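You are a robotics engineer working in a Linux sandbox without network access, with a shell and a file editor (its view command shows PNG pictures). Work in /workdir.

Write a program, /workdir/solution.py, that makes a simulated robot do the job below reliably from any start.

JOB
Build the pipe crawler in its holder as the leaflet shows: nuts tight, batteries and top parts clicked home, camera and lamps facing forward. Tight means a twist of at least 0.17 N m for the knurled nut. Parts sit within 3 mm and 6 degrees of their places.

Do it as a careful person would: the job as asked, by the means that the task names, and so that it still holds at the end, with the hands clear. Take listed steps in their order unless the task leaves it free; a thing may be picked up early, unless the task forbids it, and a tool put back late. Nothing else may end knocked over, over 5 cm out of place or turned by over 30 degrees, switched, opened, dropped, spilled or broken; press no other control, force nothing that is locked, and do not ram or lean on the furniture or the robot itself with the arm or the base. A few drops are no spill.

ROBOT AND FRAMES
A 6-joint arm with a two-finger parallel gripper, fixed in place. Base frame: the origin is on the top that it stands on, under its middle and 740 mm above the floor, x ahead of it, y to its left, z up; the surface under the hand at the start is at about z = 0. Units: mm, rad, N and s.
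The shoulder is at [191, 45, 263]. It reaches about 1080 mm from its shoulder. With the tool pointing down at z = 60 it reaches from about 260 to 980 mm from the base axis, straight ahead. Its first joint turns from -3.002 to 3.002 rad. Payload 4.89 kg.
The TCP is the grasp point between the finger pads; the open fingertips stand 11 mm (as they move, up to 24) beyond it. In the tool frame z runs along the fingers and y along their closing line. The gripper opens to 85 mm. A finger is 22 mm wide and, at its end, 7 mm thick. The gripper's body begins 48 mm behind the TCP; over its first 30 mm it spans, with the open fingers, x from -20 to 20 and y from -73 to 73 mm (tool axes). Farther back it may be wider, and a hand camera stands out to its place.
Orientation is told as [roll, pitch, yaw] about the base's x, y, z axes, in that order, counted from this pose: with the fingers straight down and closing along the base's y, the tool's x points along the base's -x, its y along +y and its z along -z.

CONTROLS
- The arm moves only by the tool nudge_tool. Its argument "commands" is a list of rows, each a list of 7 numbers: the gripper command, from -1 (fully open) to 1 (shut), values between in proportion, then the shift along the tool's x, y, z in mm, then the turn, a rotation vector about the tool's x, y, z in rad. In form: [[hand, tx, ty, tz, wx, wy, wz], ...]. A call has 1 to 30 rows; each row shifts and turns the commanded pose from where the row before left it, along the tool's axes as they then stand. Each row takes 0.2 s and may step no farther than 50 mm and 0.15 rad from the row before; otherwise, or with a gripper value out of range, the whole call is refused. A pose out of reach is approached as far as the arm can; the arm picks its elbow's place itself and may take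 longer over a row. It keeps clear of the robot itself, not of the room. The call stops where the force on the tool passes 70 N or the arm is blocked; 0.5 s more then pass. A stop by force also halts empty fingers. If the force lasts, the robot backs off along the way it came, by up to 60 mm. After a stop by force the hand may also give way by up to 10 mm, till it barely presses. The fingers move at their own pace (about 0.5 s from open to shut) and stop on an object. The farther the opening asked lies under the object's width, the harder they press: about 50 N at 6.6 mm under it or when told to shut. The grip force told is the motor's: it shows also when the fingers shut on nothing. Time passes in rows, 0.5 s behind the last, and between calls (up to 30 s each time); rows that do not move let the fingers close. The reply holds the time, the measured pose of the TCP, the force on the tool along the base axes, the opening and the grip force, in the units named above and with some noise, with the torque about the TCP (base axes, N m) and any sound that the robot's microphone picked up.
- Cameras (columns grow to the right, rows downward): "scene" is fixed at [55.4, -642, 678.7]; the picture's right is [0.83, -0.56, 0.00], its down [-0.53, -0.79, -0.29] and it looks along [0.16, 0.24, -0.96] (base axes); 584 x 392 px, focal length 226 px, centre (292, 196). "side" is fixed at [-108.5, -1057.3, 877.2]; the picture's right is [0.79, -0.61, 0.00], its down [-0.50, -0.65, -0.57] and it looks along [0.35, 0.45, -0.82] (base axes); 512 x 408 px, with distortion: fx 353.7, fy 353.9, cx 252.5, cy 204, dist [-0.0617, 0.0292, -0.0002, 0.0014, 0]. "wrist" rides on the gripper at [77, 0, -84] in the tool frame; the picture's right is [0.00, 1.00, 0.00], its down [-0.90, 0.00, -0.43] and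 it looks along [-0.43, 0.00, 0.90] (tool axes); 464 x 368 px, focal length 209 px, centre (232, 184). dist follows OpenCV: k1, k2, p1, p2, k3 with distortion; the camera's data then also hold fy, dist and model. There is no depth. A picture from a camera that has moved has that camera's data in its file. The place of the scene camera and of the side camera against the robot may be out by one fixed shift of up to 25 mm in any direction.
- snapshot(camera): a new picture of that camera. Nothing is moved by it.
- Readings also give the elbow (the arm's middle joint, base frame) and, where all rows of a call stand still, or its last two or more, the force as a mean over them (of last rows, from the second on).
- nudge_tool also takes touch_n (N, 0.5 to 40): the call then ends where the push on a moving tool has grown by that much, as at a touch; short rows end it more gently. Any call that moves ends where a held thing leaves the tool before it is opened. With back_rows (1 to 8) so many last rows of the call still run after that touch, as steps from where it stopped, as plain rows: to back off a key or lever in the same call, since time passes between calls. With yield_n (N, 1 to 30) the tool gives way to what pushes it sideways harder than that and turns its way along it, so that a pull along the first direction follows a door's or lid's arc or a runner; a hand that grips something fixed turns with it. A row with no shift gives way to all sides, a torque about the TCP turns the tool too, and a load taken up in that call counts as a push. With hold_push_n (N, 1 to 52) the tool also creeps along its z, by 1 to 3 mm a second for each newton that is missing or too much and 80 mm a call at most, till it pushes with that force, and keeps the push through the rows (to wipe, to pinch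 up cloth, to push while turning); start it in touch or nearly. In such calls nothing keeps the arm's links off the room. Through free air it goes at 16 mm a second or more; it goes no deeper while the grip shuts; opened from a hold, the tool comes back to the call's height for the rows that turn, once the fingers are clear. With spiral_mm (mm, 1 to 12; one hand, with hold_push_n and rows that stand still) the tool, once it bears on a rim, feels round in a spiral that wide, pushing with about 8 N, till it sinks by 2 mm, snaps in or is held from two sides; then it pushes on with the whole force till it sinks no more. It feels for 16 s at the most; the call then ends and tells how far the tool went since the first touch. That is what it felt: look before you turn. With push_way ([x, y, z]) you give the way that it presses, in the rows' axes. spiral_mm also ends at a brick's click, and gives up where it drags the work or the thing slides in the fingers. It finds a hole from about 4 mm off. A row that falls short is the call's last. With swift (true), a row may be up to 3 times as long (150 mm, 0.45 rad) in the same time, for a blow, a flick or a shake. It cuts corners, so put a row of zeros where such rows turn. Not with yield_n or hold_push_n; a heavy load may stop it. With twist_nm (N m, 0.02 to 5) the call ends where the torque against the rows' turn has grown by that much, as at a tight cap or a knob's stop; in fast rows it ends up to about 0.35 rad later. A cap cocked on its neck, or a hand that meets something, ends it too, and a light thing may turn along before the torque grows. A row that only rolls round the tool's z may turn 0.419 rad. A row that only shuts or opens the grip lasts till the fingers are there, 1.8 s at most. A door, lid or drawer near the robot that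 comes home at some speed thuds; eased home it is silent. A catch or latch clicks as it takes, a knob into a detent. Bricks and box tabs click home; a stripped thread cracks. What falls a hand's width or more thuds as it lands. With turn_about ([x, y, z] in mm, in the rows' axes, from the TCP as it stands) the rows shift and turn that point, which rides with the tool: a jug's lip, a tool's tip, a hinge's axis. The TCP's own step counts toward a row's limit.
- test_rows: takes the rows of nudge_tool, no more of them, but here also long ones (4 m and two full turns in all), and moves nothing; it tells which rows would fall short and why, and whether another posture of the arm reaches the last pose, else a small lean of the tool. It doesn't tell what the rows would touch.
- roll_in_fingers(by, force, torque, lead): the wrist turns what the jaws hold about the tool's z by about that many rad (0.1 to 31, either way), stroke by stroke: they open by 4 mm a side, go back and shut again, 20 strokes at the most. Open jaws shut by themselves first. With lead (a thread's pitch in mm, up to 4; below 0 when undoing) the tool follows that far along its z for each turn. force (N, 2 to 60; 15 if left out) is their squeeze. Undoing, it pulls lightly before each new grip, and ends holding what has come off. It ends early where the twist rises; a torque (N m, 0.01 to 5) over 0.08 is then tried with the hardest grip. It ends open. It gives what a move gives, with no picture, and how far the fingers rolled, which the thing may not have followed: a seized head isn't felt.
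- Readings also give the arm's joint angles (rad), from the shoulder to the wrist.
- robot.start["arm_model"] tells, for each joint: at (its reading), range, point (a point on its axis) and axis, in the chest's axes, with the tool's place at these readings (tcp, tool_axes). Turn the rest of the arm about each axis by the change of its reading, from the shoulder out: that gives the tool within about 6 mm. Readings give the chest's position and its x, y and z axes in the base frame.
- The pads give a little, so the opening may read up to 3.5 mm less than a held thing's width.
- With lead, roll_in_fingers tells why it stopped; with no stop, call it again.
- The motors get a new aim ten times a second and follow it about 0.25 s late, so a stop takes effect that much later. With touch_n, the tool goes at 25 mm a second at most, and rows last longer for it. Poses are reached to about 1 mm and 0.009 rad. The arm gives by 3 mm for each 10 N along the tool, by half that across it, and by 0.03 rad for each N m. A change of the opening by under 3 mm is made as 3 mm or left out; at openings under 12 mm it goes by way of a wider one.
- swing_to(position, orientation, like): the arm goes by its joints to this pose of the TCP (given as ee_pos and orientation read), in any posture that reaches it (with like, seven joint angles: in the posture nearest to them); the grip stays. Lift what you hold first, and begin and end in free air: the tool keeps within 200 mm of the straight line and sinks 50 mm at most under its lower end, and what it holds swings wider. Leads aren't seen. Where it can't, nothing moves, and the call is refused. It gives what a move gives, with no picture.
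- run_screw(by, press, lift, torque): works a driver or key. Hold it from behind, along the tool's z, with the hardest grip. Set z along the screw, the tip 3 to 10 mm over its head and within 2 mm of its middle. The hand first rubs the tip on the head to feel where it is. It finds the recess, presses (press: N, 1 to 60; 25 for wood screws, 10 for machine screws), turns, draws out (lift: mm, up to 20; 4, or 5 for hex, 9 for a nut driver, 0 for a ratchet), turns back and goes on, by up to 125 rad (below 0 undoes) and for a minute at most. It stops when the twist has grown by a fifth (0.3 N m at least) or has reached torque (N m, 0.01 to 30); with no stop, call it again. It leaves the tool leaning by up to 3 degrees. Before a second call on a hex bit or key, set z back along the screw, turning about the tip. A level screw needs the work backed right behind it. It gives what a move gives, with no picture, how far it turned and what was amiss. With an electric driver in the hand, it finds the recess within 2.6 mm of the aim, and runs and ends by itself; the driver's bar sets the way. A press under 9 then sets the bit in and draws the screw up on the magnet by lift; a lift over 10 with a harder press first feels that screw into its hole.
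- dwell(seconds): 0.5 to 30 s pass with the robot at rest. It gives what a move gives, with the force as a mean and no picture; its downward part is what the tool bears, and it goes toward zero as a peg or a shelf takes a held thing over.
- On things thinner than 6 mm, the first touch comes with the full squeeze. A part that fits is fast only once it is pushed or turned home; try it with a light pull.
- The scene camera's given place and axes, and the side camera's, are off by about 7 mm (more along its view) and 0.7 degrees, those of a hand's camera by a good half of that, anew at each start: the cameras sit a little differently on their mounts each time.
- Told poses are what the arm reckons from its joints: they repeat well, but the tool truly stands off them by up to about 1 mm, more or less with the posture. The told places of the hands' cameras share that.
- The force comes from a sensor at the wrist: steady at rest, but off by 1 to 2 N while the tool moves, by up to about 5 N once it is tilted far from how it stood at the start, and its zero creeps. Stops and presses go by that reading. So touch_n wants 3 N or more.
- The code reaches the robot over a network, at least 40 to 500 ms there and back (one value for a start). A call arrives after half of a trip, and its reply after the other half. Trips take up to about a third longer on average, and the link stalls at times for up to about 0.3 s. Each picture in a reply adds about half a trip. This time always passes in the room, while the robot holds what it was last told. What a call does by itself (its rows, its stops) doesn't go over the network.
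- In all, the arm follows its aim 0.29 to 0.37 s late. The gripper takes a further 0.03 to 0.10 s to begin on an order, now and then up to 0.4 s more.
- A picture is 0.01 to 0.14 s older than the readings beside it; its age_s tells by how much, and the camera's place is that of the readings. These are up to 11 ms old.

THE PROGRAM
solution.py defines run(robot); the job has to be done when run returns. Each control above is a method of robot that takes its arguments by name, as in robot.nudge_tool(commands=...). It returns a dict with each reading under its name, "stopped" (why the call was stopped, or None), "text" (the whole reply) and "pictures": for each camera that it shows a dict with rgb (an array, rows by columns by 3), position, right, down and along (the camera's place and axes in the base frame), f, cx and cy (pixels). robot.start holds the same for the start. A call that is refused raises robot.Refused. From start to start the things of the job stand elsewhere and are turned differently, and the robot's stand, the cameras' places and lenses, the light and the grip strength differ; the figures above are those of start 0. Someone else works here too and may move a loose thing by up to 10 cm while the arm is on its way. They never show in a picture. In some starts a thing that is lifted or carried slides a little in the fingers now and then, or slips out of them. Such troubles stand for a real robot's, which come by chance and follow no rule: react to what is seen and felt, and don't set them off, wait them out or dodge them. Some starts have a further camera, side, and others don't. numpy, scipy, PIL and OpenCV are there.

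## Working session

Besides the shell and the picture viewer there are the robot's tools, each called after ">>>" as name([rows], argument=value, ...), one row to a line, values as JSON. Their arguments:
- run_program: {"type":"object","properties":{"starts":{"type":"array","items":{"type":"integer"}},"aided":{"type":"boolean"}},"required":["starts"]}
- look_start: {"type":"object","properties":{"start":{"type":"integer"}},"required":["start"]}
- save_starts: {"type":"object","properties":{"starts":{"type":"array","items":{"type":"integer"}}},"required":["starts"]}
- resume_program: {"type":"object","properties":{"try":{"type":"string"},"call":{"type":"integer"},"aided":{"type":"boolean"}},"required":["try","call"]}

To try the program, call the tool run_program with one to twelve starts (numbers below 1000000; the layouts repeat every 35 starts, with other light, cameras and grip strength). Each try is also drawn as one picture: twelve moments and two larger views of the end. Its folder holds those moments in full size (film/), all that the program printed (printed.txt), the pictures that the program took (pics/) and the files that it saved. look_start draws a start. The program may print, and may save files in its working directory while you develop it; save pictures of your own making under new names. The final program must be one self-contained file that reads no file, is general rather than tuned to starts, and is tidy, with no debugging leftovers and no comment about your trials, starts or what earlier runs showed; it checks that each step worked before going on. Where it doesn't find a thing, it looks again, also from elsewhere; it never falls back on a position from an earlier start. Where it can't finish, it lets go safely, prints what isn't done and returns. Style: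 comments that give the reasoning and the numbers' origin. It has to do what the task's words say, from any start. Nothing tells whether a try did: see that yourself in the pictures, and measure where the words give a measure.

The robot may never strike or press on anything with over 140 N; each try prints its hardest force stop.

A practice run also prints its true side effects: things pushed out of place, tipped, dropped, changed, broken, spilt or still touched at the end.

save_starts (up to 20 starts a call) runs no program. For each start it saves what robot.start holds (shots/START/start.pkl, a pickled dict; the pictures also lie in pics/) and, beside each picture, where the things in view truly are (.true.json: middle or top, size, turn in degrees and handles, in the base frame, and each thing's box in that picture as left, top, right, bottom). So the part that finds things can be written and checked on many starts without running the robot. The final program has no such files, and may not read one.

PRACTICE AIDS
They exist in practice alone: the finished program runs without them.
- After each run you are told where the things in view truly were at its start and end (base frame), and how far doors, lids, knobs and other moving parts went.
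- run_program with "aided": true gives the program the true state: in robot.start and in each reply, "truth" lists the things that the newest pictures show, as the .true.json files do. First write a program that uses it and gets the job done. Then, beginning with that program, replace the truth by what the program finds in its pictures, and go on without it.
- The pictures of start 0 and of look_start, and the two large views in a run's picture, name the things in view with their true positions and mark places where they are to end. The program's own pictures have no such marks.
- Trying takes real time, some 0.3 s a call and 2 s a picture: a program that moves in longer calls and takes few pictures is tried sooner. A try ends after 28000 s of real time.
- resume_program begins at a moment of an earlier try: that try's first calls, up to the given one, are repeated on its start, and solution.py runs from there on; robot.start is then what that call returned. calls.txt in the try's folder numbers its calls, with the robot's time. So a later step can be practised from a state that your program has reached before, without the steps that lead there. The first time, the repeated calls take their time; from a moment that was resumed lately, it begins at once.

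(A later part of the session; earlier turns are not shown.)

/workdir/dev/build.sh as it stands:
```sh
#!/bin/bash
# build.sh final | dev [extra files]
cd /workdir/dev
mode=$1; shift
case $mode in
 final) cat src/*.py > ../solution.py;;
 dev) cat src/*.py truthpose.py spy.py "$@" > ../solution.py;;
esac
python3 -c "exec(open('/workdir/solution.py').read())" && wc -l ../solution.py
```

```bash
cd /workdir/dev; ./build.sh final; rm -f log.txt ../log.txt; grep -n -i "trial\|earlier\|debug\|\brun \|runs\b\|start [0-9]\|truth\|layout\|open(" ../solution.py; sed -n '/# -* fitting$/,$p' src/60_job.py
```

```text
1910 ../solution.py
1288:        """Runs one row for each pose; tells whether nothing stopped it."""
    # --------------------------------------------------------------------------------- fitting

    def measure_crawler(self, views, others=()):
        """Takes its pose from the cover once that is on, else from the hull: each has 1 mm of play."""
        pieces = self.plan.pieces()
        base = next((piece for piece in pieces if piece.shape is COVER), Thing(HULL, self.crawler.pose))
        expected, others = base.pose, [*others, *[piece for piece in pieces if piece is not base]]
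        if fit(base, views, IN_HOLDER, others, reaches=(3, 2, 1.5)) > 0.5 and distance(base.pose, expected) < 3:
            self.crawler.pose = base.pose @ inverse(expected) @ self.crawler.pose

    def lower_in(self, end):
        """Tells whether the hand got all the way down. A push gets past a chamfer, a spiral past a rim."""
        hand = self.hand
        if hand.above(end) > 1:
            hand.press(10, 1 + hand.above(end) / 16)        # it creeps at 16 mm a second
        for spiral in SPIRALS:
            if hand.above(end) > SLIDE / 2:
                hand.press(12, spiral_mm=spiral)
        if hand.above(end) > SLIDE:
            raise Setback("it does not go in")
        return hand.above(end) < 1.5

    def click_in(self, end, entry, snaps):
        """Tells whether the catch was heard. The part is not let go of before it is engaged."""
        hand = self.hand
        for spiral in SPIRALS:
            if hand.snaps == snaps:
                hand.press(CLICK_FORCE, spiral_mm=spiral)
        if hand.snaps == snaps:
            # One that is held at a slant slides off to the side; more force would only wedge it.
            engaged = hand.above(end) < entry - 2 and np.linalg.norm((hand.pose - end)[:2, 3]) < SPIRALS[-1]
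            if not (engaged or hand.holds_fast()):
                raise Setback("it does not go in")
            hand.press(CLICK_FORCE + 2, 2)
        return hand.snaps > snaps

    def press_level(self, part):
        """Presses on the part's top with the shut fingertips: a catch may take at a slant, and keep it."""
        hand = self.hand
        top = part.pose @ shift(z=part.shape.high[2] + fingertip(0))
        over = frame(hand.pose[:3, 1], -Z, top[:3, 3] + 15 * Z)
        hand.grip(0)
        hand.go(over, step=25)
        if hand.touch(shift(z=-20) @ over):
            hand.press(LEVEL_FORCE, 2)
        hand.withdraw()
        hand.grip(85)

    def screw_on(self, end, entry, again):
        """Tells whether the nut came tight. One that has been tried before is first backed off."""
        hand = self.hand
        if again:
            hand.roll(by=-4 * np.pi, force=40, lead=-NUT_LEAD)
            came_off = "come off" in hand.stopped
            if not hand.clasp() or came_off:
                raise Setback("its thread has not taken")
        # A nut drops 5 mm over the stud before its thread takes; till then it would fall off.
        on_stud = max(entry, hand.above(end)) - 3
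        for spiral in SPIRALS:
            hand.press(8, spiral_mm=spiral)
            if hand.above(end) < on_stud:
                break
        else:
            raise Setback("it does not go on the stud")
        for _ in range(4):      # a call makes some three turns, and the stud has room for ten
            hand.roll(by=31, force=15, torque=NUT_TORQUE, lead=NUT_LEAD)
            if hand.stopped:
                break
        return "torque" in hand.stopped

    def in_seat(self, part, views, others):
        """Whether the views show the part within the job's 3 mm and 6 degrees, and 1 mm for the camera."""
        seen = Thing(part.shape, part.pose)
        return (fit(seen, views, IN_SEAT, others) > 0.45
                and distance(seen.pose, part.pose) < 4 and part.kind.askew(seen.pose, part.pose) < 6 * DEG)

    def check_seat(self, part):
        """Tells whether it shows in its seat; if not, it has most likely stuck on the way in, still upright."""
        search = self.search_for(part, self.look_round(part.middle, 100, 2))
        if self.in_seat(part, search.views, search.others):
            return True
        poses = [shift(z=part.kind.entry / 2) @ part.pose @ turn((x, y, 0))
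                 for x, y in itertools.product((0, -12 * DEG, 12 * DEG), repeat=2)]
        stuck = search.best(part.shape, poses, part.kind.entry / 2 + 5, 2.5, ANYHOW)
        if stuck.score < LIKELY:
            raise Setback("it is not in its seat")
        print(f"{part.kind.name}: it has stuck short of its seat")
        part.pose = stuck.pose
        return False

    def fit_in(self, part, move):
        hand, kind, snaps = self.hand, part.kind, self.hand.snaps
        end = move.target @ move.grasp.tool
        if not move.lodged and hand.feel(shift(z=kind.entry + SLIDE + 2) @ end):
            raise Setback("something is in the way over its seat")
        hand.touch(shift(z=-SLIDE / 2) @ end)
        if kind.joint == "weight":
            home = self.lower_in(end)
        elif kind.joint == "click":
            # One that takes the full force in silence at the second go, too, may have been home already.
            home = self.click_in(end, kind.entry, snaps) or (move.lodged and hand.holds_fast())
        else:
            home = self.screw_on(end, kind.entry, move.lodged)
        part.pose = move.target
        # A catch proves the place; so does a second go, at which the part can't have slid in the grip.
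        proven = home and (kind.joint == "click" or move.lodged)
        if proven:
            self.plan.fix(part, move.seat)
        self.let_go(move.grasp.width + 8)
        if proven and kind is HEADS:        # it alone has no broad base under it
            self.press_level(part)
        if not proven and self.check_seat(part) and (home or kind.joint == "weight"):
            self.plan.fix(part, move.seat)

    # ------------------------------------------------------------------------------- the steps

    def attempt(self, part, next_move):
        """Makes the part's next move, or recovers from trying to. Tells whether there was one."""
        move = None
        try:
            move = self.approach(part, next_move)
            if move is None:
                return False
            if move.raked:
                self.rake(part, move)
            else:
                self.take(move)
                move = move if move.lodged else self.carry(part, move)
                (self.set_down if move.seat is None else self.fit_in)(part, move)
        except Setback as setback:
            print(f"{part.kind.name}: {setback}")
            if move is not None:
                self.recover(part, move)
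        return True

    def move_aside(self, part):
        """Tells whether there was a way to. Where the part has got to must be known, to keep clear of it."""
        moved = self.attempt(part, lambda: self.plan.move_aside(part))
        if part.pose is None:
            self.find(part)
        return moved

    def make_room(self, axle):
        """The wheels reach out past the hull, so what lies there has to go before an axle comes."""
        for part in self.plan.loose * 3:
            if part is not axle and part.pose is not None and self.plan.hemmed_in(part):
                self.move_aside(part)

    def install(self, kind, seat):
        def trouble(part):
            if part.pose is None:
                return 1e4
            return 1e3 * turns_needed(kind.settled(part.pose)) + distance(part.pose, self.crawler.pose @ seat)

        part = min((part for part in self.plan.loose if part.kind is kind), key=trouble)
        for _ in range(14):
            if kind is AXLES:
                self.make_room(part)
            if not self.attempt(part, lambda: self.plan.next_move(part, seat)):
                # No way to take it: a neighbour goes, else it is looked at anew; and what failed
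                # before gets another chance.
                if not any(self.move_aside(other) for other in self.plan.neighbours(part)):
                    part.lose(part.middle)
                self.plan.barred.clear()
            if part not in self.plan.loose:
                return
        raise Impasse(f"giving up on the {kind.name}")

    def inspect(self):
        """A last look at the finished crawler. Motor and batteries are covered, and the head vouches for the mast."""
        views = self.look_round(self.work + COVER_TOP * Z, 150, 3)
        self.measure_crawler(views)
        hull, pieces = Thing(HULL_IN_HOLDER, self.crawler.pose), self.plan.pieces()
        for piece in pieces:
            others = [hull, *[other for other in pieces if other is not piece]]
            if piece.kind not in (MOTORS, BATTERIES, MASTS) and not self.in_seat(piece, views, others):
                print(f"the {piece.kind.name} may have shifted in its seat")

    def build(self):
        self.survey()
        for kind, seat in STEPS:
            self.install(kind, seat)
        self.inspect()


def run(robot):
    builder = Builder(robot)
    try:
        builder.build()
        print("the crawler is built")
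    except Exception as reason:     # whatever ends the job, the hand has to let go safely
        builder.put_away()
        print(f"{reason}; not fitted:", ", ".join(kind.name for kind, _ in STEPS[len(builder.plan.fitted):]))
```

>>> run_program(starts=[400,401,402,403,404,405,406,407,408,409,410,411])

```text
start 400: the program ran to its end; ended at 1529 s after 433 calls; force stops 0; side effects: none; picture: runs/030_start400/film.png
truly, at the start (base frame, mm): wheel axle middle [319.0, -260.0, 33.0], turned -110.0 degrees; wheel axle middle [308.0, -6.0, 33.0], turned 110.0 degrees; gear motor middle [407.0, -66.0, 19.0], turned 88.0 degrees; crawler cover middle [785.0, -328.0, 18.0], turned 136.0 degrees; battery pack middle [449.0, -281.0, 12.0], turned 146.0 degrees; knurled nut middle [597.0, -514.0, 8.0], turned -56.0 degrees; battery pack middle [541.0, -106.0, 12.0], turned 86.0 degrees; knurled nut middle [590.0, -144.0, 8.0], turned -30.0 degrees; camera mast middle [720.0, -558.0, 12.0], turned 108.0 degrees; camera head middle [512.0, -462.0, 16.0], turned -81.0 degrees; head lamp middle [685.0, -510.0, 10.0], turned -164.0 degrees; head lamp middle [814.0, -562.0, 10.0], turned 115.0 degrees; stub antenna middle [693.0, -431.0, 8.0], turned 112.0 degrees; crawler leaflet middle [634.0, 91.0, 133.0], turned -39.0 degrees; crawler hull middle [559.0, -247.0, 52.0], turned -45.0 degrees
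truly, at the end (base frame, mm): wheel axle middle [502.0, -192.0, 38.0], turned -44.0 degrees; wheel axle middle [615.0, -302.0, 38.0], turned 136.0 degrees; gear motor middle [558.0, -248.0, 46.0], turned 136.0 degrees; crawler cover middle [559.0, -246.0, 61.0], turned -44.0 degrees; battery pack middle [533.0, -222.0, 46.0], turned -44.0 degrees; knurled nut middle [602.0, -289.0, 78.0], turned -49.0 degrees; battery pack middle [586.0, -273.0, 46.0], turned -44.0 degrees; knurled nut middle [516.0, -206.0, 78.0], turned -134.0 degrees; camera mast middle [559.0, -246.0, 95.0], turned -44.0 degrees; camera head middle [561.0, -248.0, 131.0], turned -44.0 degrees; head lamp middle [617.0, -325.0, 85.0], turned -44.0 degrees; head lamp middle [639.0, -302.0, 85.0], turned -45.0 degrees; stub antenna middle [491.0, -181.0, 99.0], turned -45.0 degrees; crawler hull middle [559.0, -247.0, 52.0], turned -44.0 degrees; crawler leaflet middle [634.0, 91.0, 133.0], turned -39.0 degrees
wheel axle: the fingers missed it
gear motor: it slipped from the grip
camera mast: it slipped from the grip
the crawler is built

start 401: the program ran to its end; ended at 1313 s after 371 calls; force stops 0; side effects: none; picture: runs/030_start401/film.png
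truly, at the start (base frame, mm): wheel axle middle [467.0, -338.0, 33.0], turned 2.0 degrees; wheel axle middle [416.0, -95.0, 33.0], turned 38.0 degrees; gear motor middle [337.0, 12.0, 19.0], turned -143.0 degrees; crawler cover middle [875.0, -377.0, 18.0], turned -44.0 degrees; battery pack middle [631.0, -423.0, 12.0], turned 135.0 degrees; knurled nut middle [500.0, -144.0, 8.0], turned -170.0 degrees; battery pack middle [668.0, -158.0, 12.0], turned -29.0 degrees; knurled nut middle [818.0, -710.0, 8.0], turned 166.0 degrees; camera mast middle [813.0, -439.0, 12.0], turned 99.0 degrees; camera head middle [530.0, -583.0, 16.0], turned -108.0 degrees; head lamp middle [719.0, -266.0, 10.0], turned 81.0 degrees; head lamp middle [558.0, -512.0, 10.0], turned -56.0 degrees; stub antenna middle [767.0, -397.0, 8.0], turned -145.0 degrees; crawler leaflet middle [714.0, 15.0, 133.0], turned -44.0 degrees
truly, at the end (base frame, mm): wheel axle middle [537.0, -227.0, 38.0], turned -44.0 degrees; wheel axle middle [650.0, -337.0, 38.0], turned -44.0 degrees; gear motor middle [593.0, -282.0, 46.0], turned -44.0 degrees; crawler cover middle [594.0, -281.0, 61.0], turned -45.0 degrees; battery pack middle [620.0, -308.0, 46.0], turned -45.0 degrees; knurled nut middle [551.0, -240.0, 78.0], turned 175.0 degrees; battery pack middle [568.0, -256.0, 46.0], turned -46.0 degrees; knurled nut middle [637.0, -324.0, 78.0], turned 176.0 degrees; camera mast middle [594.0, -281.0, 95.0], turned -45.0 degrees; camera head middle [595.0, -283.0, 131.0], turned -45.0 degrees; head lamp middle [651.0, -360.0, 85.0], turned -45.0 degrees; head lamp middle [673.0, -337.0, 85.0], turned -46.0 degrees; stub antenna middle [527.0, -215.0, 99.0], turned -45.0 degrees; crawler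 hull middle [594.0, -282.0, 52.0], turned -44.0 degrees; crawler leaflet middle [714.0, 15.0, 133.0], turned -44.0 degrees
battery pack: the fingers missed it
the crawler is built

start 402: the program ran to its end; ended at 1432 s after 401 calls; force stops 0; side effects: none; picture: runs/030_start402/film.png
truly, at the start (base frame, mm): wheel axle middle [1001.0, -156.0, 33.0], turned -65.0 degrees; wheel axle middle [764.0, -172.0, 33.0], turned 52.0 degrees; gear motor middle [805.0, -319.0, 18.0], turned -16.0 degrees; crawler cover middle [103.0, -311.0, 17.0], turned -171.0 degrees; battery pack middle [664.0, -145.0, 12.0], turned -146.0 degrees; knurled nut middle [492.0, -440.0, 7.0], turned 136.0 degrees; battery pack middle [637.0, -38.0, 12.0], turned -90.0 degrees; knurled nut middle [522.0, -74.0, 7.0], turned -131.0 degrees; camera mast middle [337.0, -124.0, 12.0], turned 37.0 degrees; camera head middle [410.0, -347.0, 16.0], turned -148.0 degrees; head lamp middle [385.0, -273.0, 10.0], turned -172.0 degrees; head lamp middle [415.0, -137.0, 10.0], turned -43.0 degrees; stub antenna middle [307.0, -273.0, 8.0], turned -61.0 degrees; crawler hull middle [530.0, -220.0, 52.0], turned -180.0 degrees; crawler leaflet middle [807.0, -487.0, 133.0], turned 175.0 degrees
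truly, at the end (base frame, mm): wheel axle middle [451.0, -221.0, 38.0], turned -179.0 degrees; wheel axle middle [608.0, -219.0, 38.0], turned 1.0 degrees; gear motor middle [530.0, -220.0, 45.0], turned 1.0 degrees; crawler cover middle [531.0, -220.0, 61.0], turned -179.0 degrees; battery pack middle [567.0, -219.0, 45.0], turned 180.0 degrees; knurled nut middle [470.0, -221.0, 78.0], turned -135.0 degrees; battery pack middle [493.0, -221.0, 45.0], turned 1.0 degrees; knurled nut middle [590.0, -219.0, 78.0], turned -44.0 degrees; camera mast middle [531.0, -220.0, 95.0], turned 1.0 degrees; camera head middle [528.0, -220.0, 131.0], turned 180.0 degrees; head lamp middle [435.0, -237.0, 85.0], turned -180.0 degrees; head lamp middle [434.0, -205.0, 85.0], turned -179.0 degrees; stub antenna middle [625.0, -219.0, 99.0], turned -90.0 degrees; crawler hull middle [530.0, -220.0, 52.0], turned -179.0 degrees; crawler leaflet middle [807.0, -487.0, 133.0], turned 175.0 degrees
wheel axle: it slipped from the grip
antenna: it slipped from the grip
the crawler is built

start 403: the program ran to its end; ended at 1404 s after 395 calls; force stops 0; side effects: none; picture: runs/030_start403/film.png
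truly, at the start (base frame, mm): wheel axle middle [349.0, -452.0, 33.0], turned -35.0 degrees; wheel axle middle [286.0, -160.0, 33.0], turned 122.0 degrees; gear motor middle [410.0, -67.0, 19.0], turned 44.0 degrees; crawler cover middle [864.0, -329.0, 18.0], turned -20.0 degrees; battery pack middle [473.0, -193.0, 12.0], turned -75.0 degrees; knurled nut middle [808.0, -557.0, 8.0], turned -53.0 degrees; battery pack middle [634.0, -250.0, 12.0], turned -102.0 degrees; knurled nut middle [544.0, -462.0, 8.0], turned 143.0 degrees; camera mast middle [650.0, -527.0, 12.0], turned -46.0 degrees; camera head middle [451.0, -511.0, 16.0], turned -64.0 degrees; head lamp middle [752.0, -466.0, 10.0], turned -159.0 degrees; head lamp middle [766.0, -694.0, 10.0], turned -94.0 degrees; stub antenna middle [622.0, -670.0, 8.0], turned -125.0 degrees; crawler leaflet middle [644.0, -43.0, 133.0], turned -43.0 degrees
truly, at the end (base frame, mm): wheel axle middle [467.0, -299.0, 38.0], turned -44.0 degrees; wheel axle middle [579.0, -410.0, 38.0], turned 135.0 degrees; gear motor middle [524.0, -354.0, 46.0], turned -45.0 degrees; crawler cover middle [524.0, -354.0, 61.0], turned -45.0 degrees; battery pack middle [498.0, -327.0, 46.0], turned -44.0 degrees; knurled nut middle [567.0, -396.0, 78.0], turned -131.0 degrees; battery pack middle [550.0, -379.0, 46.0], turned -45.0 degrees; knurled nut middle [482.0, -311.0, 78.0], turned 104.0 degrees; camera mast middle [524.0, -354.0, 95.0], turned -135.0 degrees; camera head middle [526.0, -356.0, 131.0], turned -45.0 degrees; head lamp middle [581.0, -433.0, 85.0], turned -45.0 degrees; head lamp middle [603.0, -411.0, 85.0], turned -45.0 degrees; stub antenna middle [457.0, -288.0, 99.0], turned -44.0 degrees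; crawler hull middle [524.0, -353.0, 52.0], turned -45.0 degrees; crawler leaflet middle [644.0, -43.0, 133.0], turned -43.0 degrees
the crawler is built

start 404: the program ran to its end; ended at 1547 s after 451 calls; force stops 0; side effects: none; picture: runs/030_start404/film.png
truly, at the start (base frame, mm): wheel axle middle [452.0, -430.0, 33.0], turned 3.0 degrees; wheel axle middle [331.0, -121.0, 33.0], turned 62.0 degrees; gear motor middle [507.0, 6.0, 19.0], turned 169.0 degrees; crawler cover middle [826.0, -381.0, 18.0], turned -49.0 degrees; battery pack middle [393.0, 77.0, 12.0], turned 121.0 degrees; knurled nut middle [395.0, -251.0, 8.0], turned -109.0 degrees; battery pack middle [452.0, -92.0, 12.0], turned 93.0 degrees; knurled nut middle [700.0, -474.0, 8.0], turned -124.0 degrees; camera mast middle [917.0, -302.0, 12.0], turned -96.0 degrees; camera head middle [529.0, -615.0, 16.0], turned 62.0 degrees; head lamp middle [632.0, -471.0, 10.0], turned 112.0 degrees; head lamp middle [659.0, -361.0, 10.0], turned 57.0 degrees; stub antenna middle [778.0, -568.0, 8.0], turned 30.0 degrees; crawler leaflet middle [645.0, 109.0, 133.0], turned -46.0 degrees; crawler hull middle [559.0, -247.0, 52.0], turned -45.0 degrees
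truly, at the end (base frame, mm): wheel axle middle [502.0, -191.0, 38.0], turned -44.0 degrees; wheel axle middle [614.0, -302.0, 38.0], turned -45.0 degrees; gear motor middle [558.0, -247.0, 46.0], turned -45.0 degrees; crawler cover middle [558.0, -247.0, 61.0], turned -45.0 degrees; battery pack middle [584.0, -273.0, 46.0], turned 136.0 degrees; knurled nut middle [515.0, -205.0, 78.0], turned -107.0 degrees; battery pack middle [532.0, -221.0, 46.0], turned 135.0 degrees; knurled nut middle [601.0, -289.0, 78.0], turned -140.0 degrees; camera mast middle [558.0, -247.0, 95.0], turned -135.0 degrees; camera head middle [560.0, -249.0, 132.0], turned -42.0 degrees; head lamp middle [637.0, -304.0, 85.0], turned -45.0 degrees; head lamp middle [614.0, -327.0, 85.0], turned -45.0 degrees; stub antenna middle [491.0, -181.0, 99.0], turned 135.0 degrees; crawler hull middle [558.0, -247.0, 52.0], turned -45.0 degrees; crawler leaflet middle [645.0, 109.0, 133.0], turned -46.0 degrees
wheel axle: it slipped from the grip
gear motor: it slipped from the grip
battery pack: it slipped from the grip
battery pack: it slipped from the grip
the crawler is built

start 405: the program ran to its end; ended at 1598 s after 471 calls; force stops 0; side effects: none; picture: runs/030_start405/film.png
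truly, at the start (base frame, mm): wheel axle middle [521.0, -207.0, 33.0], turned -84.0 degrees; wheel axle middle [297.0, -213.0, 33.0], turned 52.0 degrees; gear motor middle [397.0, -327.0, 19.0], turned 74.0 degrees; crawler cover middle [829.0, -561.0, 18.0], turned -33.0 degrees; battery pack middle [431.0, -432.0, 12.0], turned 10.0 degrees; knurled nut middle [658.0, -626.0, 8.0], turned -95.0 degrees; battery pack middle [432.0, -155.0, 12.0], turned -154.0 degrees; knurled nut middle [543.0, -517.0, 8.0], turned 78.0 degrees; camera mast middle [851.0, -396.0, 12.0], turned -54.0 degrees; camera head middle [689.0, -744.0, 16.0], turned 83.0 degrees; head lamp middle [688.0, -306.0, 10.0], turned -162.0 degrees; head lamp middle [671.0, -428.0, 10.0], turned 50.0 degrees; stub antenna middle [548.0, -610.0, 8.0], turned 34.0 degrees; crawler hull middle [523.0, -354.0, 52.0], turned -45.0 degrees
truly, at the end (base frame, mm): wheel axle middle [467.0, -298.0, 38.0], turned -44.0 degrees; wheel axle middle [578.0, -410.0, 38.0], turned -45.0 degrees; gear motor middle [523.0, -353.0, 46.0], turned -45.0 degrees; crawler cover middle [523.0, -355.0, 61.0], turned -45.0 degrees; battery pack middle [497.0, -328.0, 46.0], turned -45.0 degrees; knurled nut middle [565.0, -396.0, 78.0], turned -126.0 degrees; battery pack middle [549.0, -380.0, 46.0], turned -45.0 degrees; knurled nut middle [480.0, -311.0, 78.0], turned 55.0 degrees; camera mast middle [523.0, -355.0, 95.0], turned -135.0 degrees; camera head middle [525.0, -357.0, 131.0], turned -45.0 degrees; head lamp middle [602.0, -411.0, 85.0], turned -45.0 degrees; head lamp middle [580.0, -434.0, 85.0], turned -45.0 degrees; stub antenna middle [456.0, -289.0, 99.0], turned -135.0 degrees; crawler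 hull middle [523.0, -354.0, 52.0], turned -45.0 degrees; crawler leaflet middle [603.0, 5.0, 133.0], turned -40.0 degrees
wheel axle: something is in the way
battery pack: it slipped from the grip
antenna: it slipped from the grip
the crawler is built

start 406: the program ran to its end; ended at 1487 s after 395 calls; force stops 0; side effects: none; picture: runs/030_start406/film.png
truly, at the start (base frame, mm): wheel axle middle [444.0, -357.0, 33.0], turned 18.0 degrees; wheel axle middle [611.0, -122.0, 33.0], turned 49.0 degrees; gear motor middle [374.0, -87.0, 19.0], turned 152.0 degrees; crawler cover middle [839.0, -184.0, 18.0], turned -154.0 degrees; battery pack middle [387.0, -239.0, 12.0], turned 174.0 degrees; knurled nut middle [319.0, -326.0, 8.0], turned -130.0 degrees; battery pack middle [361.0, 24.0, 12.0], turned 31.0 degrees; knurled nut middle [672.0, -200.0, 8.0], turned -166.0 degrees; camera mast middle [705.0, -425.0, 12.0], turned -138.0 degrees; camera head middle [616.0, -472.0, 16.0], turned -115.0 degrees; head lamp middle [799.0, -516.0, 10.0], turned 178.0 degrees; head lamp middle [555.0, -554.0, 10.0], turned -155.0 degrees; stub antenna middle [784.0, -675.0, 8.0], turned -64.0 degrees; crawler leaflet middle [665.0, 95.0, 133.0], turned -43.0 degrees; crawler hull middle [559.0, -247.0, 52.0], turned -45.0 degrees
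truly, at the end (base frame, mm): wheel axle middle [615.0, -303.0, 38.0], turned -45.0 degrees; wheel axle middle [503.0, -192.0, 38.0], turned -45.0 degrees; gear motor middle [559.0, -247.0, 46.0], turned -45.0 degrees; crawler cover middle [559.0, -247.0, 61.0], turned -45.0 degrees; battery pack middle [533.0, -221.0, 46.0], turned 135.0 degrees; knurled nut middle [602.0, -290.0, 78.0], turned -97.0 degrees; battery pack middle [586.0, -273.0, 46.0], turned -45.0 degrees; knurled nut middle [517.0, -205.0, 78.0], turned 174.0 degrees; camera mast middle [559.0, -247.0, 95.0], turned -45.0 degrees; camera head middle [560.0, -249.0, 131.0], turned -45.0 degrees; head lamp middle [638.0, -303.0, 85.0], turned -45.0 degrees; head lamp middle [615.0, -326.0, 85.0], turned -45.0 degrees; stub antenna middle [492.0, -180.0, 99.0], turned -44.0 degrees; crawler hull middle [560.0, -247.0, 52.0], turned -45.0 degrees; crawler leaflet middle [665.0, 95.0, 133.0], turned -43.0 degrees
cover: something is in the way
the crawler is built

start 407: the program ran to its end; ended at 1624 s after 465 calls; force stops 0; side effects: none; picture: runs/030_start407/film.png
truly, at the start (base frame, mm): wheel axle middle [429.0, -60.0, 33.0], turned -138.0 degrees; wheel axle middle [329.0, 113.0, 33.0], turned -31.0 degrees; gear motor middle [355.0, -167.0, 19.0], turned -121.0 degrees; crawler cover middle [919.0, -210.0, 18.0], turned 48.0 degrees; battery pack middle [581.0, -109.0, 12.0], turned 48.0 degrees; knurled nut middle [436.0, -296.0, 8.0], turned 100.0 degrees; battery pack middle [455.0, 30.0, 12.0], turned 66.0 degrees; knurled nut middle [501.0, -267.0, 8.0], turned 124.0 degrees; camera mast middle [632.0, -677.0, 12.0], turned -175.0 degrees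; camera head middle [563.0, -365.0, 16.0], turned -169.0 degrees; head lamp middle [829.0, -425.0, 10.0], turned 48.0 degrees; head lamp middle [832.0, -504.0, 10.0], turned 160.0 degrees; stub antenna middle [920.0, -501.0, 8.0], turned 38.0 degrees; crawler leaflet middle [740.0, 62.0, 133.0], turned -48.0 degrees; sanding block middle [467.0, 410.0, 15.0], turned -33.0 degrees
truly, at the end (base frame, mm): wheel axle middle [573.0, -192.0, 38.0], turned 135.0 degrees; wheel axle middle [686.0, -302.0, 38.0], turned -44.0 degrees; gear motor middle [630.0, -248.0, 46.0], turned -44.0 degrees; crawler cover middle [630.0, -248.0, 61.0], turned -45.0 degrees; battery pack middle [604.0, -221.0, 46.0], turned 135.0 degrees; knurled nut middle [673.0, -289.0, 78.0], turned 96.0 degrees; battery pack middle [656.0, -273.0, 46.0], turned 135.0 degrees; knurled nut middle [587.0, -205.0, 78.0], turned 114.0 degrees; camera mast middle [630.0, -248.0, 95.0], turned -44.0 degrees; camera head middle [632.0, -250.0, 131.0], turned -45.0 degrees; head lamp middle [687.0, -327.0, 85.0], turned -45.0 degrees; head lamp middle [709.0, -304.0, 85.0], turned -45.0 degrees; stub antenna middle [563.0, -182.0, 99.0], turned -44.0 degrees; crawler hull middle [630.0, -247.0, 52.0], turned -45.0 degrees; crawler leaflet middle [740.0, 62.0, 133.0], turned -48.0 degrees
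battery pack: it slipped from the grip
antenna: it slipped from the grip
the crawler is built

start 408: the program ran to its end; ended at 1338 s after 368 calls; force stops 0; side effects: none; picture: runs/030_start408/film.png
truly, at the start (base frame, mm): wheel axle middle [734.0, -363.0, 33.0], turned 55.0 degrees; wheel axle middle [619.0, -47.0, 33.0], turned 10.0 degrees; gear motor middle [431.0, -416.0, 19.0], turned 103.0 degrees; crawler cover middle [291.0, -514.0, 18.0], turned -72.0 degrees; battery pack middle [668.0, -265.0, 12.0], turned -163.0 degrees; knurled nut middle [589.0, -199.0, 8.0], turned -43.0 degrees; battery pack middle [743.0, -173.0, 12.0], turned 94.0 degrees; knurled nut middle [420.0, -160.0, 8.0], turned -119.0 degrees; camera mast middle [208.0, -202.0, 12.0], turned 168.0 degrees; camera head middle [290.0, -309.0, 16.0], turned 25.0 degrees; head lamp middle [210.0, -332.0, 10.0], turned -136.0 degrees; head lamp middle [30.0, -334.0, 10.0], turned 164.0 degrees; stub antenna middle [354.0, -176.0, 8.0], turned 65.0 degrees; crawler hull middle [480.0, -270.0, 52.0], turned 180.0 degrees
truly, at the end (base frame, mm): wheel axle middle [559.0, -272.0, 38.0], turned 180.0 degrees; wheel axle middle [401.0, -270.0, 38.0], turned 0.0 degrees; gear motor middle [481.0, -270.0, 46.0], turned 0.0 degrees; crawler cover middle [479.0, -271.0, 62.0], turned 180.0 degrees; battery pack middle [517.0, -271.0, 46.0], turned 180.0 degrees; knurled nut middle [540.0, -271.0, 79.0], turned 59.0 degrees; battery pack middle [443.0, -270.0, 46.0], turned 180.0 degrees; knurled nut middle [420.0, -270.0, 79.0], turned -20.0 degrees; camera mast middle [479.0, -271.0, 95.0], turned 0.0 degrees; camera head middle [477.0, -271.0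, 131.0], turned 179.0 degrees; head lamp middle [384.0, -254.0, 85.0], turned 179.0 degrees; head lamp middle [383.0, -286.0, 85.0], turned 179.0 degrees; stub antenna middle [573.0, -271.0, 99.0], turned -1.0 degrees; crawler hull middle [480.0, -271.0, 52.0], turned 180.0 degrees; crawler leaflet middle [719.0, -563.0, 133.0], turned -179.0 degrees
the crawler is built

start 409: the program ran to its end; ended at 1625 s after 459 calls; force stops 0; side effects: none; picture: runs/030_start409/film.png
truly, at the start (base frame, mm): wheel axle middle [404.0, -153.0, 33.0], turned 172.0 degrees; wheel axle middle [346.0, -484.0, 33.0], turned 69.0 degrees; gear motor middle [402.0, -14.0, 19.0], turned 155.0 degrees; crawler cover middle [906.0, -584.0, 18.0], turned -106.0 degrees; battery pack middle [715.0, -339.0, 12.0], turned -116.0 degrees; knurled nut middle [766.0, -435.0, 8.0], turned -153.0 degrees; battery pack middle [239.0, -315.0, 12.0], turned 143.0 degrees; knurled nut middle [408.0, -381.0, 8.0], turned -82.0 degrees; camera mast middle [669.0, -777.0, 12.0], turned 28.0 degrees; camera head middle [546.0, -549.0, 16.0], turned -104.0 degrees; head lamp middle [465.0, -414.0, 10.0], turned -84.0 degrees; head lamp middle [588.0, -437.0, 10.0], turned 173.0 degrees; stub antenna middle [564.0, -721.0, 8.0], turned -56.0 degrees; crawler hull middle [559.0, -318.0, 52.0], turned -45.0 degrees
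truly, at the end (base frame, mm): wheel axle middle [503.0, -263.0, 38.0], turned 136.0 degrees; wheel axle middle [615.0, -373.0, 38.0], turned 136.0 degrees; gear motor middle [559.0, -318.0, 46.0], turned 135.0 degrees; crawler cover middle [559.0, -317.0, 61.0], turned -45.0 degrees; battery pack middle [532.0, -292.0, 46.0], turned -44.0 degrees; knurled nut middle [601.0, -361.0, 78.0], turned -139.0 degrees; battery pack middle [585.0, -344.0, 46.0], turned -44.0 degrees; knurled nut middle [516.0, -276.0, 78.0], turned -72.0 degrees; camera mast middle [559.0, -317.0, 95.0], turned -45.0 degrees; camera head middle [561.0, -319.0, 131.0], turned -45.0 degrees; head lamp middle [638.0, -373.0, 85.0], turned -45.0 degrees; head lamp middle [616.0, -396.0, 85.0], turned -45.0 degrees; stub antenna middle [492.0, -251.0, 99.0], turned 46.0 degrees; crawler hull middle [559.0, -318.0, 52.0], turned -45.0 degrees; crawler leaflet middle [683.0, -56.0, 133.0], turned -51.0 degrees
wheel axle: it is not in its seat
antenna: it slipped from the grip
the crawler is built

start 410: the program ran to its end; ended at 1373 s after 397 calls; force stops 0; side effects: none; picture: runs/030_start410/film.png
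truly, at the start (base frame, mm): wheel axle middle [443.0, -334.0, 33.0], turned 91.0 degrees; wheel axle middle [365.0, -204.0, 33.0], turned 99.0 degrees; gear motor middle [489.0, -138.0, 19.0], turned -53.0 degrees; crawler cover middle [897.0, -201.0, 18.0], turned 152.0 degrees; battery pack middle [730.0, -195.0, 12.0], turned -1.0 degrees; knurled nut middle [882.0, -505.0, 8.0], turned -179.0 degrees; battery pack middle [464.0, -2.0, 12.0], turned -7.0 degrees; knurled nut middle [799.0, -565.0, 8.0], turned 60.0 degrees; camera mast middle [826.0, -447.0, 12.0], turned 116.0 degrees; camera head middle [674.0, -666.0, 16.0], turned -178.0 degrees; head lamp middle [737.0, -533.0, 10.0], turned -94.0 degrees; head lamp middle [942.0, -540.0, 10.0], turned 59.0 degrees; stub antenna middle [690.0, -395.0, 8.0], turned 141.0 degrees; crawler hull middle [629.0, -247.0, 52.0], turned -45.0 degrees
truly, at the end (base frame, mm): wheel axle middle [574.0, -192.0, 38.0], turned 134.0 degrees; wheel axle middle [683.0, -304.0, 38.0], turned 134.0 degrees; gear motor middle [629.0, -248.0, 46.0], turned -46.0 degrees; crawler cover middle [629.0, -248.0, 61.0], turned -45.0 degrees; battery pack middle [603.0, -221.0, 46.0], turned -46.0 degrees; knurled nut middle [671.0, -290.0, 78.0], turned 62.0 degrees; battery pack middle [655.0, -274.0, 46.0], turned 134.0 degrees; knurled nut middle [587.0, -204.0, 78.0], turned 41.0 degrees; camera mast middle [629.0, -248.0, 95.0], turned -45.0 degrees; camera head middle [631.0, -249.0, 131.0], turned -46.0 degrees; head lamp middle [685.0, -327.0, 85.0], turned -46.0 degrees; head lamp middle [708.0, -305.0, 85.0], turned -46.0 degrees; stub antenna middle [563.0, -181.0, 99.0], turned -45.0 degrees; crawler hull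 middle [629.0, -247.0, 52.0], turned -46.0 degrees; crawler leaflet middle [699.0, 92.0, 133.0], turned -47.0 degrees
cover: something is in the way
the crawler is built

start 411: the program ran to its end; ended at 1538 s after 404 calls; force stops 0; side effects: none; picture: runs/030_start411/film.png
truly, at the start (base frame, mm): wheel axle middle [428.0, -161.0, 33.0], turned -38.0 degrees; wheel axle middle [503.0, -436.0, 33.0], turned 95.0 degrees; gear motor middle [519.0, -84.0, 19.0], turned 72.0 degrees; crawler cover middle [913.0, -346.0, 18.0], turned -65.0 degrees; battery pack middle [320.0, -297.0, 12.0], turned 48.0 degrees; knurled nut middle [711.0, -239.0, 8.0], turned -97.0 degrees; battery pack middle [455.0, -336.0, 12.0], turned 91.0 degrees; knurled nut middle [698.0, -420.0, 8.0], turned 56.0 degrees; camera mast middle [556.0, -612.0, 12.0], turned 52.0 degrees; camera head middle [622.0, -140.0, 16.0], turned 131.0 degrees; head lamp middle [781.0, -266.0, 10.0], turned -146.0 degrees; head lamp middle [766.0, -455.0, 10.0], turned 103.0 degrees; stub antenna middle [590.0, -495.0, 8.0], turned 87.0 degrees; crawler hull middle [594.0, -283.0, 52.0], turned -45.0 degrees
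truly, at the end (base frame, mm): wheel axle middle [537.0, -229.0, 38.0], turned -44.0 degrees; wheel axle middle [652.0, -338.0, 38.0], turned 136.0 degrees; gear motor middle [594.0, -283.0, 46.0], turned 136.0 degrees; crawler cover middle [594.0, -282.0, 61.0], turned -44.0 degrees; battery pack middle [621.0, -309.0, 46.0], turned -44.0 degrees; knurled nut middle [551.0, -241.0, 78.0], turned -92.0 degrees; battery pack middle [568.0, -257.0, 46.0], turned -44.0 degrees; knurled nut middle [637.0, -325.0, 78.0], turned 39.0 degrees; camera mast middle [594.0, -282.0, 95.0], turned -44.0 degrees; camera head middle [596.0, -284.0, 131.0], turned -44.0 degrees; head lamp middle [674.0, -338.0, 85.0], turned -46.0 degrees; head lamp middle [651.0, -361.0, 85.0], turned -44.0 degrees; stub antenna middle [527.0, -216.0, 99.0], turned -44.0 degrees; crawler hull middle [594.0, -283.0, 52.0], turned -44.0 degrees; crawler leaflet middle [710.0, 42.0, 133.0], turned -44.0 degrees
camera head: it slipped from the grip
the crawler is built
```

```bash
cd /workdir; wc -l solution.py; md5sum solution.py; ls runs | tail -15; tail -30 runs/030_start404/printed.txt
```

```text
1910 solution.py
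776370380615d72e8eca0fc111074087  solution.py
029_start391
029_start392
029_start393
030_start400
030_start401
030_start402
030_start403
030_start404
030_start405
030_start406
030_start407
030_start408
030_start409
030_start410
030_start411
wheel axle: it slipped from the grip
gear motor: it slipped from the grip
battery pack: it slipped from the grip
battery pack: it slipped from the grip
the crawler is built
```

View /workdir/runs/030_start404/film.png

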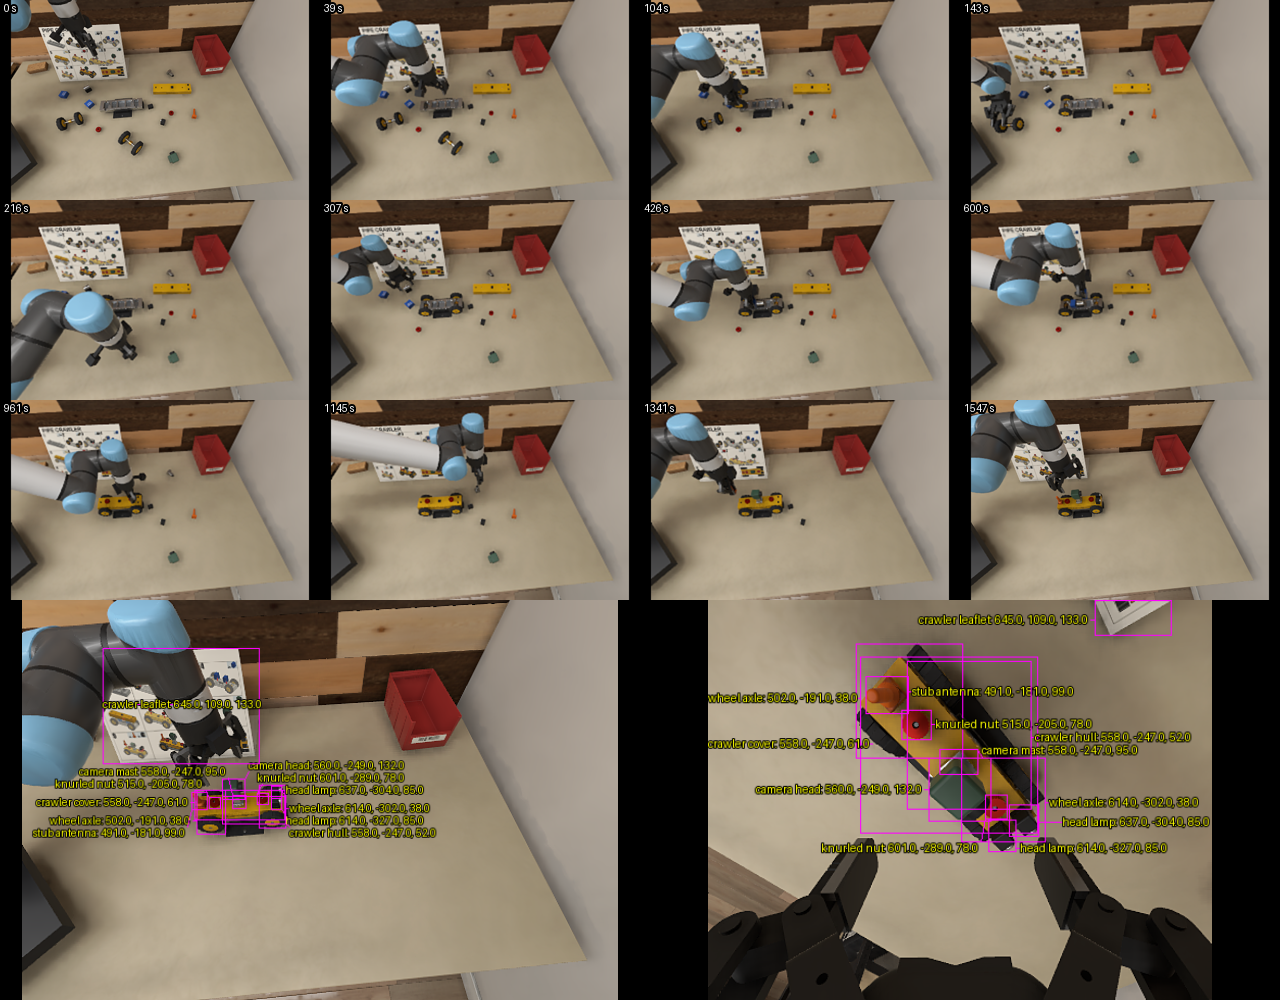

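```bash
cd /workdir; ls runs/030_start404 runs/030_start404/film; ls runs/030_start404/pics | tail -8; tail -60 runs/030_start404/calls.txt | cut -c1-220
```

```text
runs/030_start404:
calls.txt
film
film.png
pics
printed.txt
solution.py

runs/030_start404/film:
00_0s.png
01_39s.png
02_104s.png
03_143s.png
04_216s.png
05_307s.png
06_426s.png
07_600s.png
08_961s.png
09_1145s.png
10_1341s.png
11_1547s.png
494_wrist.json
494_wrist.png
501_wrist.json
501_wrist.png
503_wrist.json
503_wrist.png
505_wrist.json
505_wrist.png
392 1376.3 s nudge_tool
393 1378.4 s nudge_tool
394 1380.2 s nudge_tool
395 1380.3 s snapshot
396 1384.8 s nudge_tool
397 1387.5 s nudge_tool
398 1388.6 s nudge_tool
399 1390.5 s nudge_tool
400 1397.1 s nudge_tool
401 1397.1 s snapshot
402 1403.4 s nudge_tool
403 1404.6 s nudge_tool
404 1406.7 s nudge_tool
405 1411.7 s nudge_tool
406 1411.8 s snapshot
407 1416.6 s nudge_tool
408 1419.3 s nudge_tool
409 1420.4 s nudge_tool
410 1422.6 s nudge_tool
411 1426.3 s nudge_tool
412 1426.4 s snapshot
413 1432.8 s nudge_tool
414 1434.6 s nudge_tool
415 1436.8 s nudge_tool
416 1442.4 s nudge_tool
417 1442.5 s snapshot
418 1447.4 s nudge_tool
419 1450.3 s nudge_tool
420 1459.0 s nudge_tool
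421 1460.3 s nudge_tool
422 1462.2 s nudge_tool
423 1470.6 s nudge_tool
424 1470.7 s snapshot
425 1477.5 s nudge_tool
426 1478.6 s nudge_tool
427 1480.8 s nudge_tool
428 1486.6 s nudge_tool
429 1486.7 s snapshot
430 1491.4 s nudge_tool
431 1494.4 s nudge_tool
432 1495.6 s nudge_tool
433 1497.7 s nudge_tool
434 1501.0 s nudge_tool
435 1501.1 s snapshot
436 1507.6 s nudge_tool
437 1509.7 s nudge_tool
438 1511.8 s nudge_tool
439 1514.4 s nudge_tool
440 1514.5 s snapshot
441 1519.5 s nudge_tool
442 1522.2 s nudge_tool
443 1530.9 s nudge_tool
444 1532.2 s nudge_tool
445 1534.1 s nudge_tool
446 1536.0 s nudge_tool
447 1536.1 s snapshot
448 1543.0 s nudge_tool
449 1543.0 s snapshot
450 1546.8 s nudge_tool
451 1546.9 s snapshot
```

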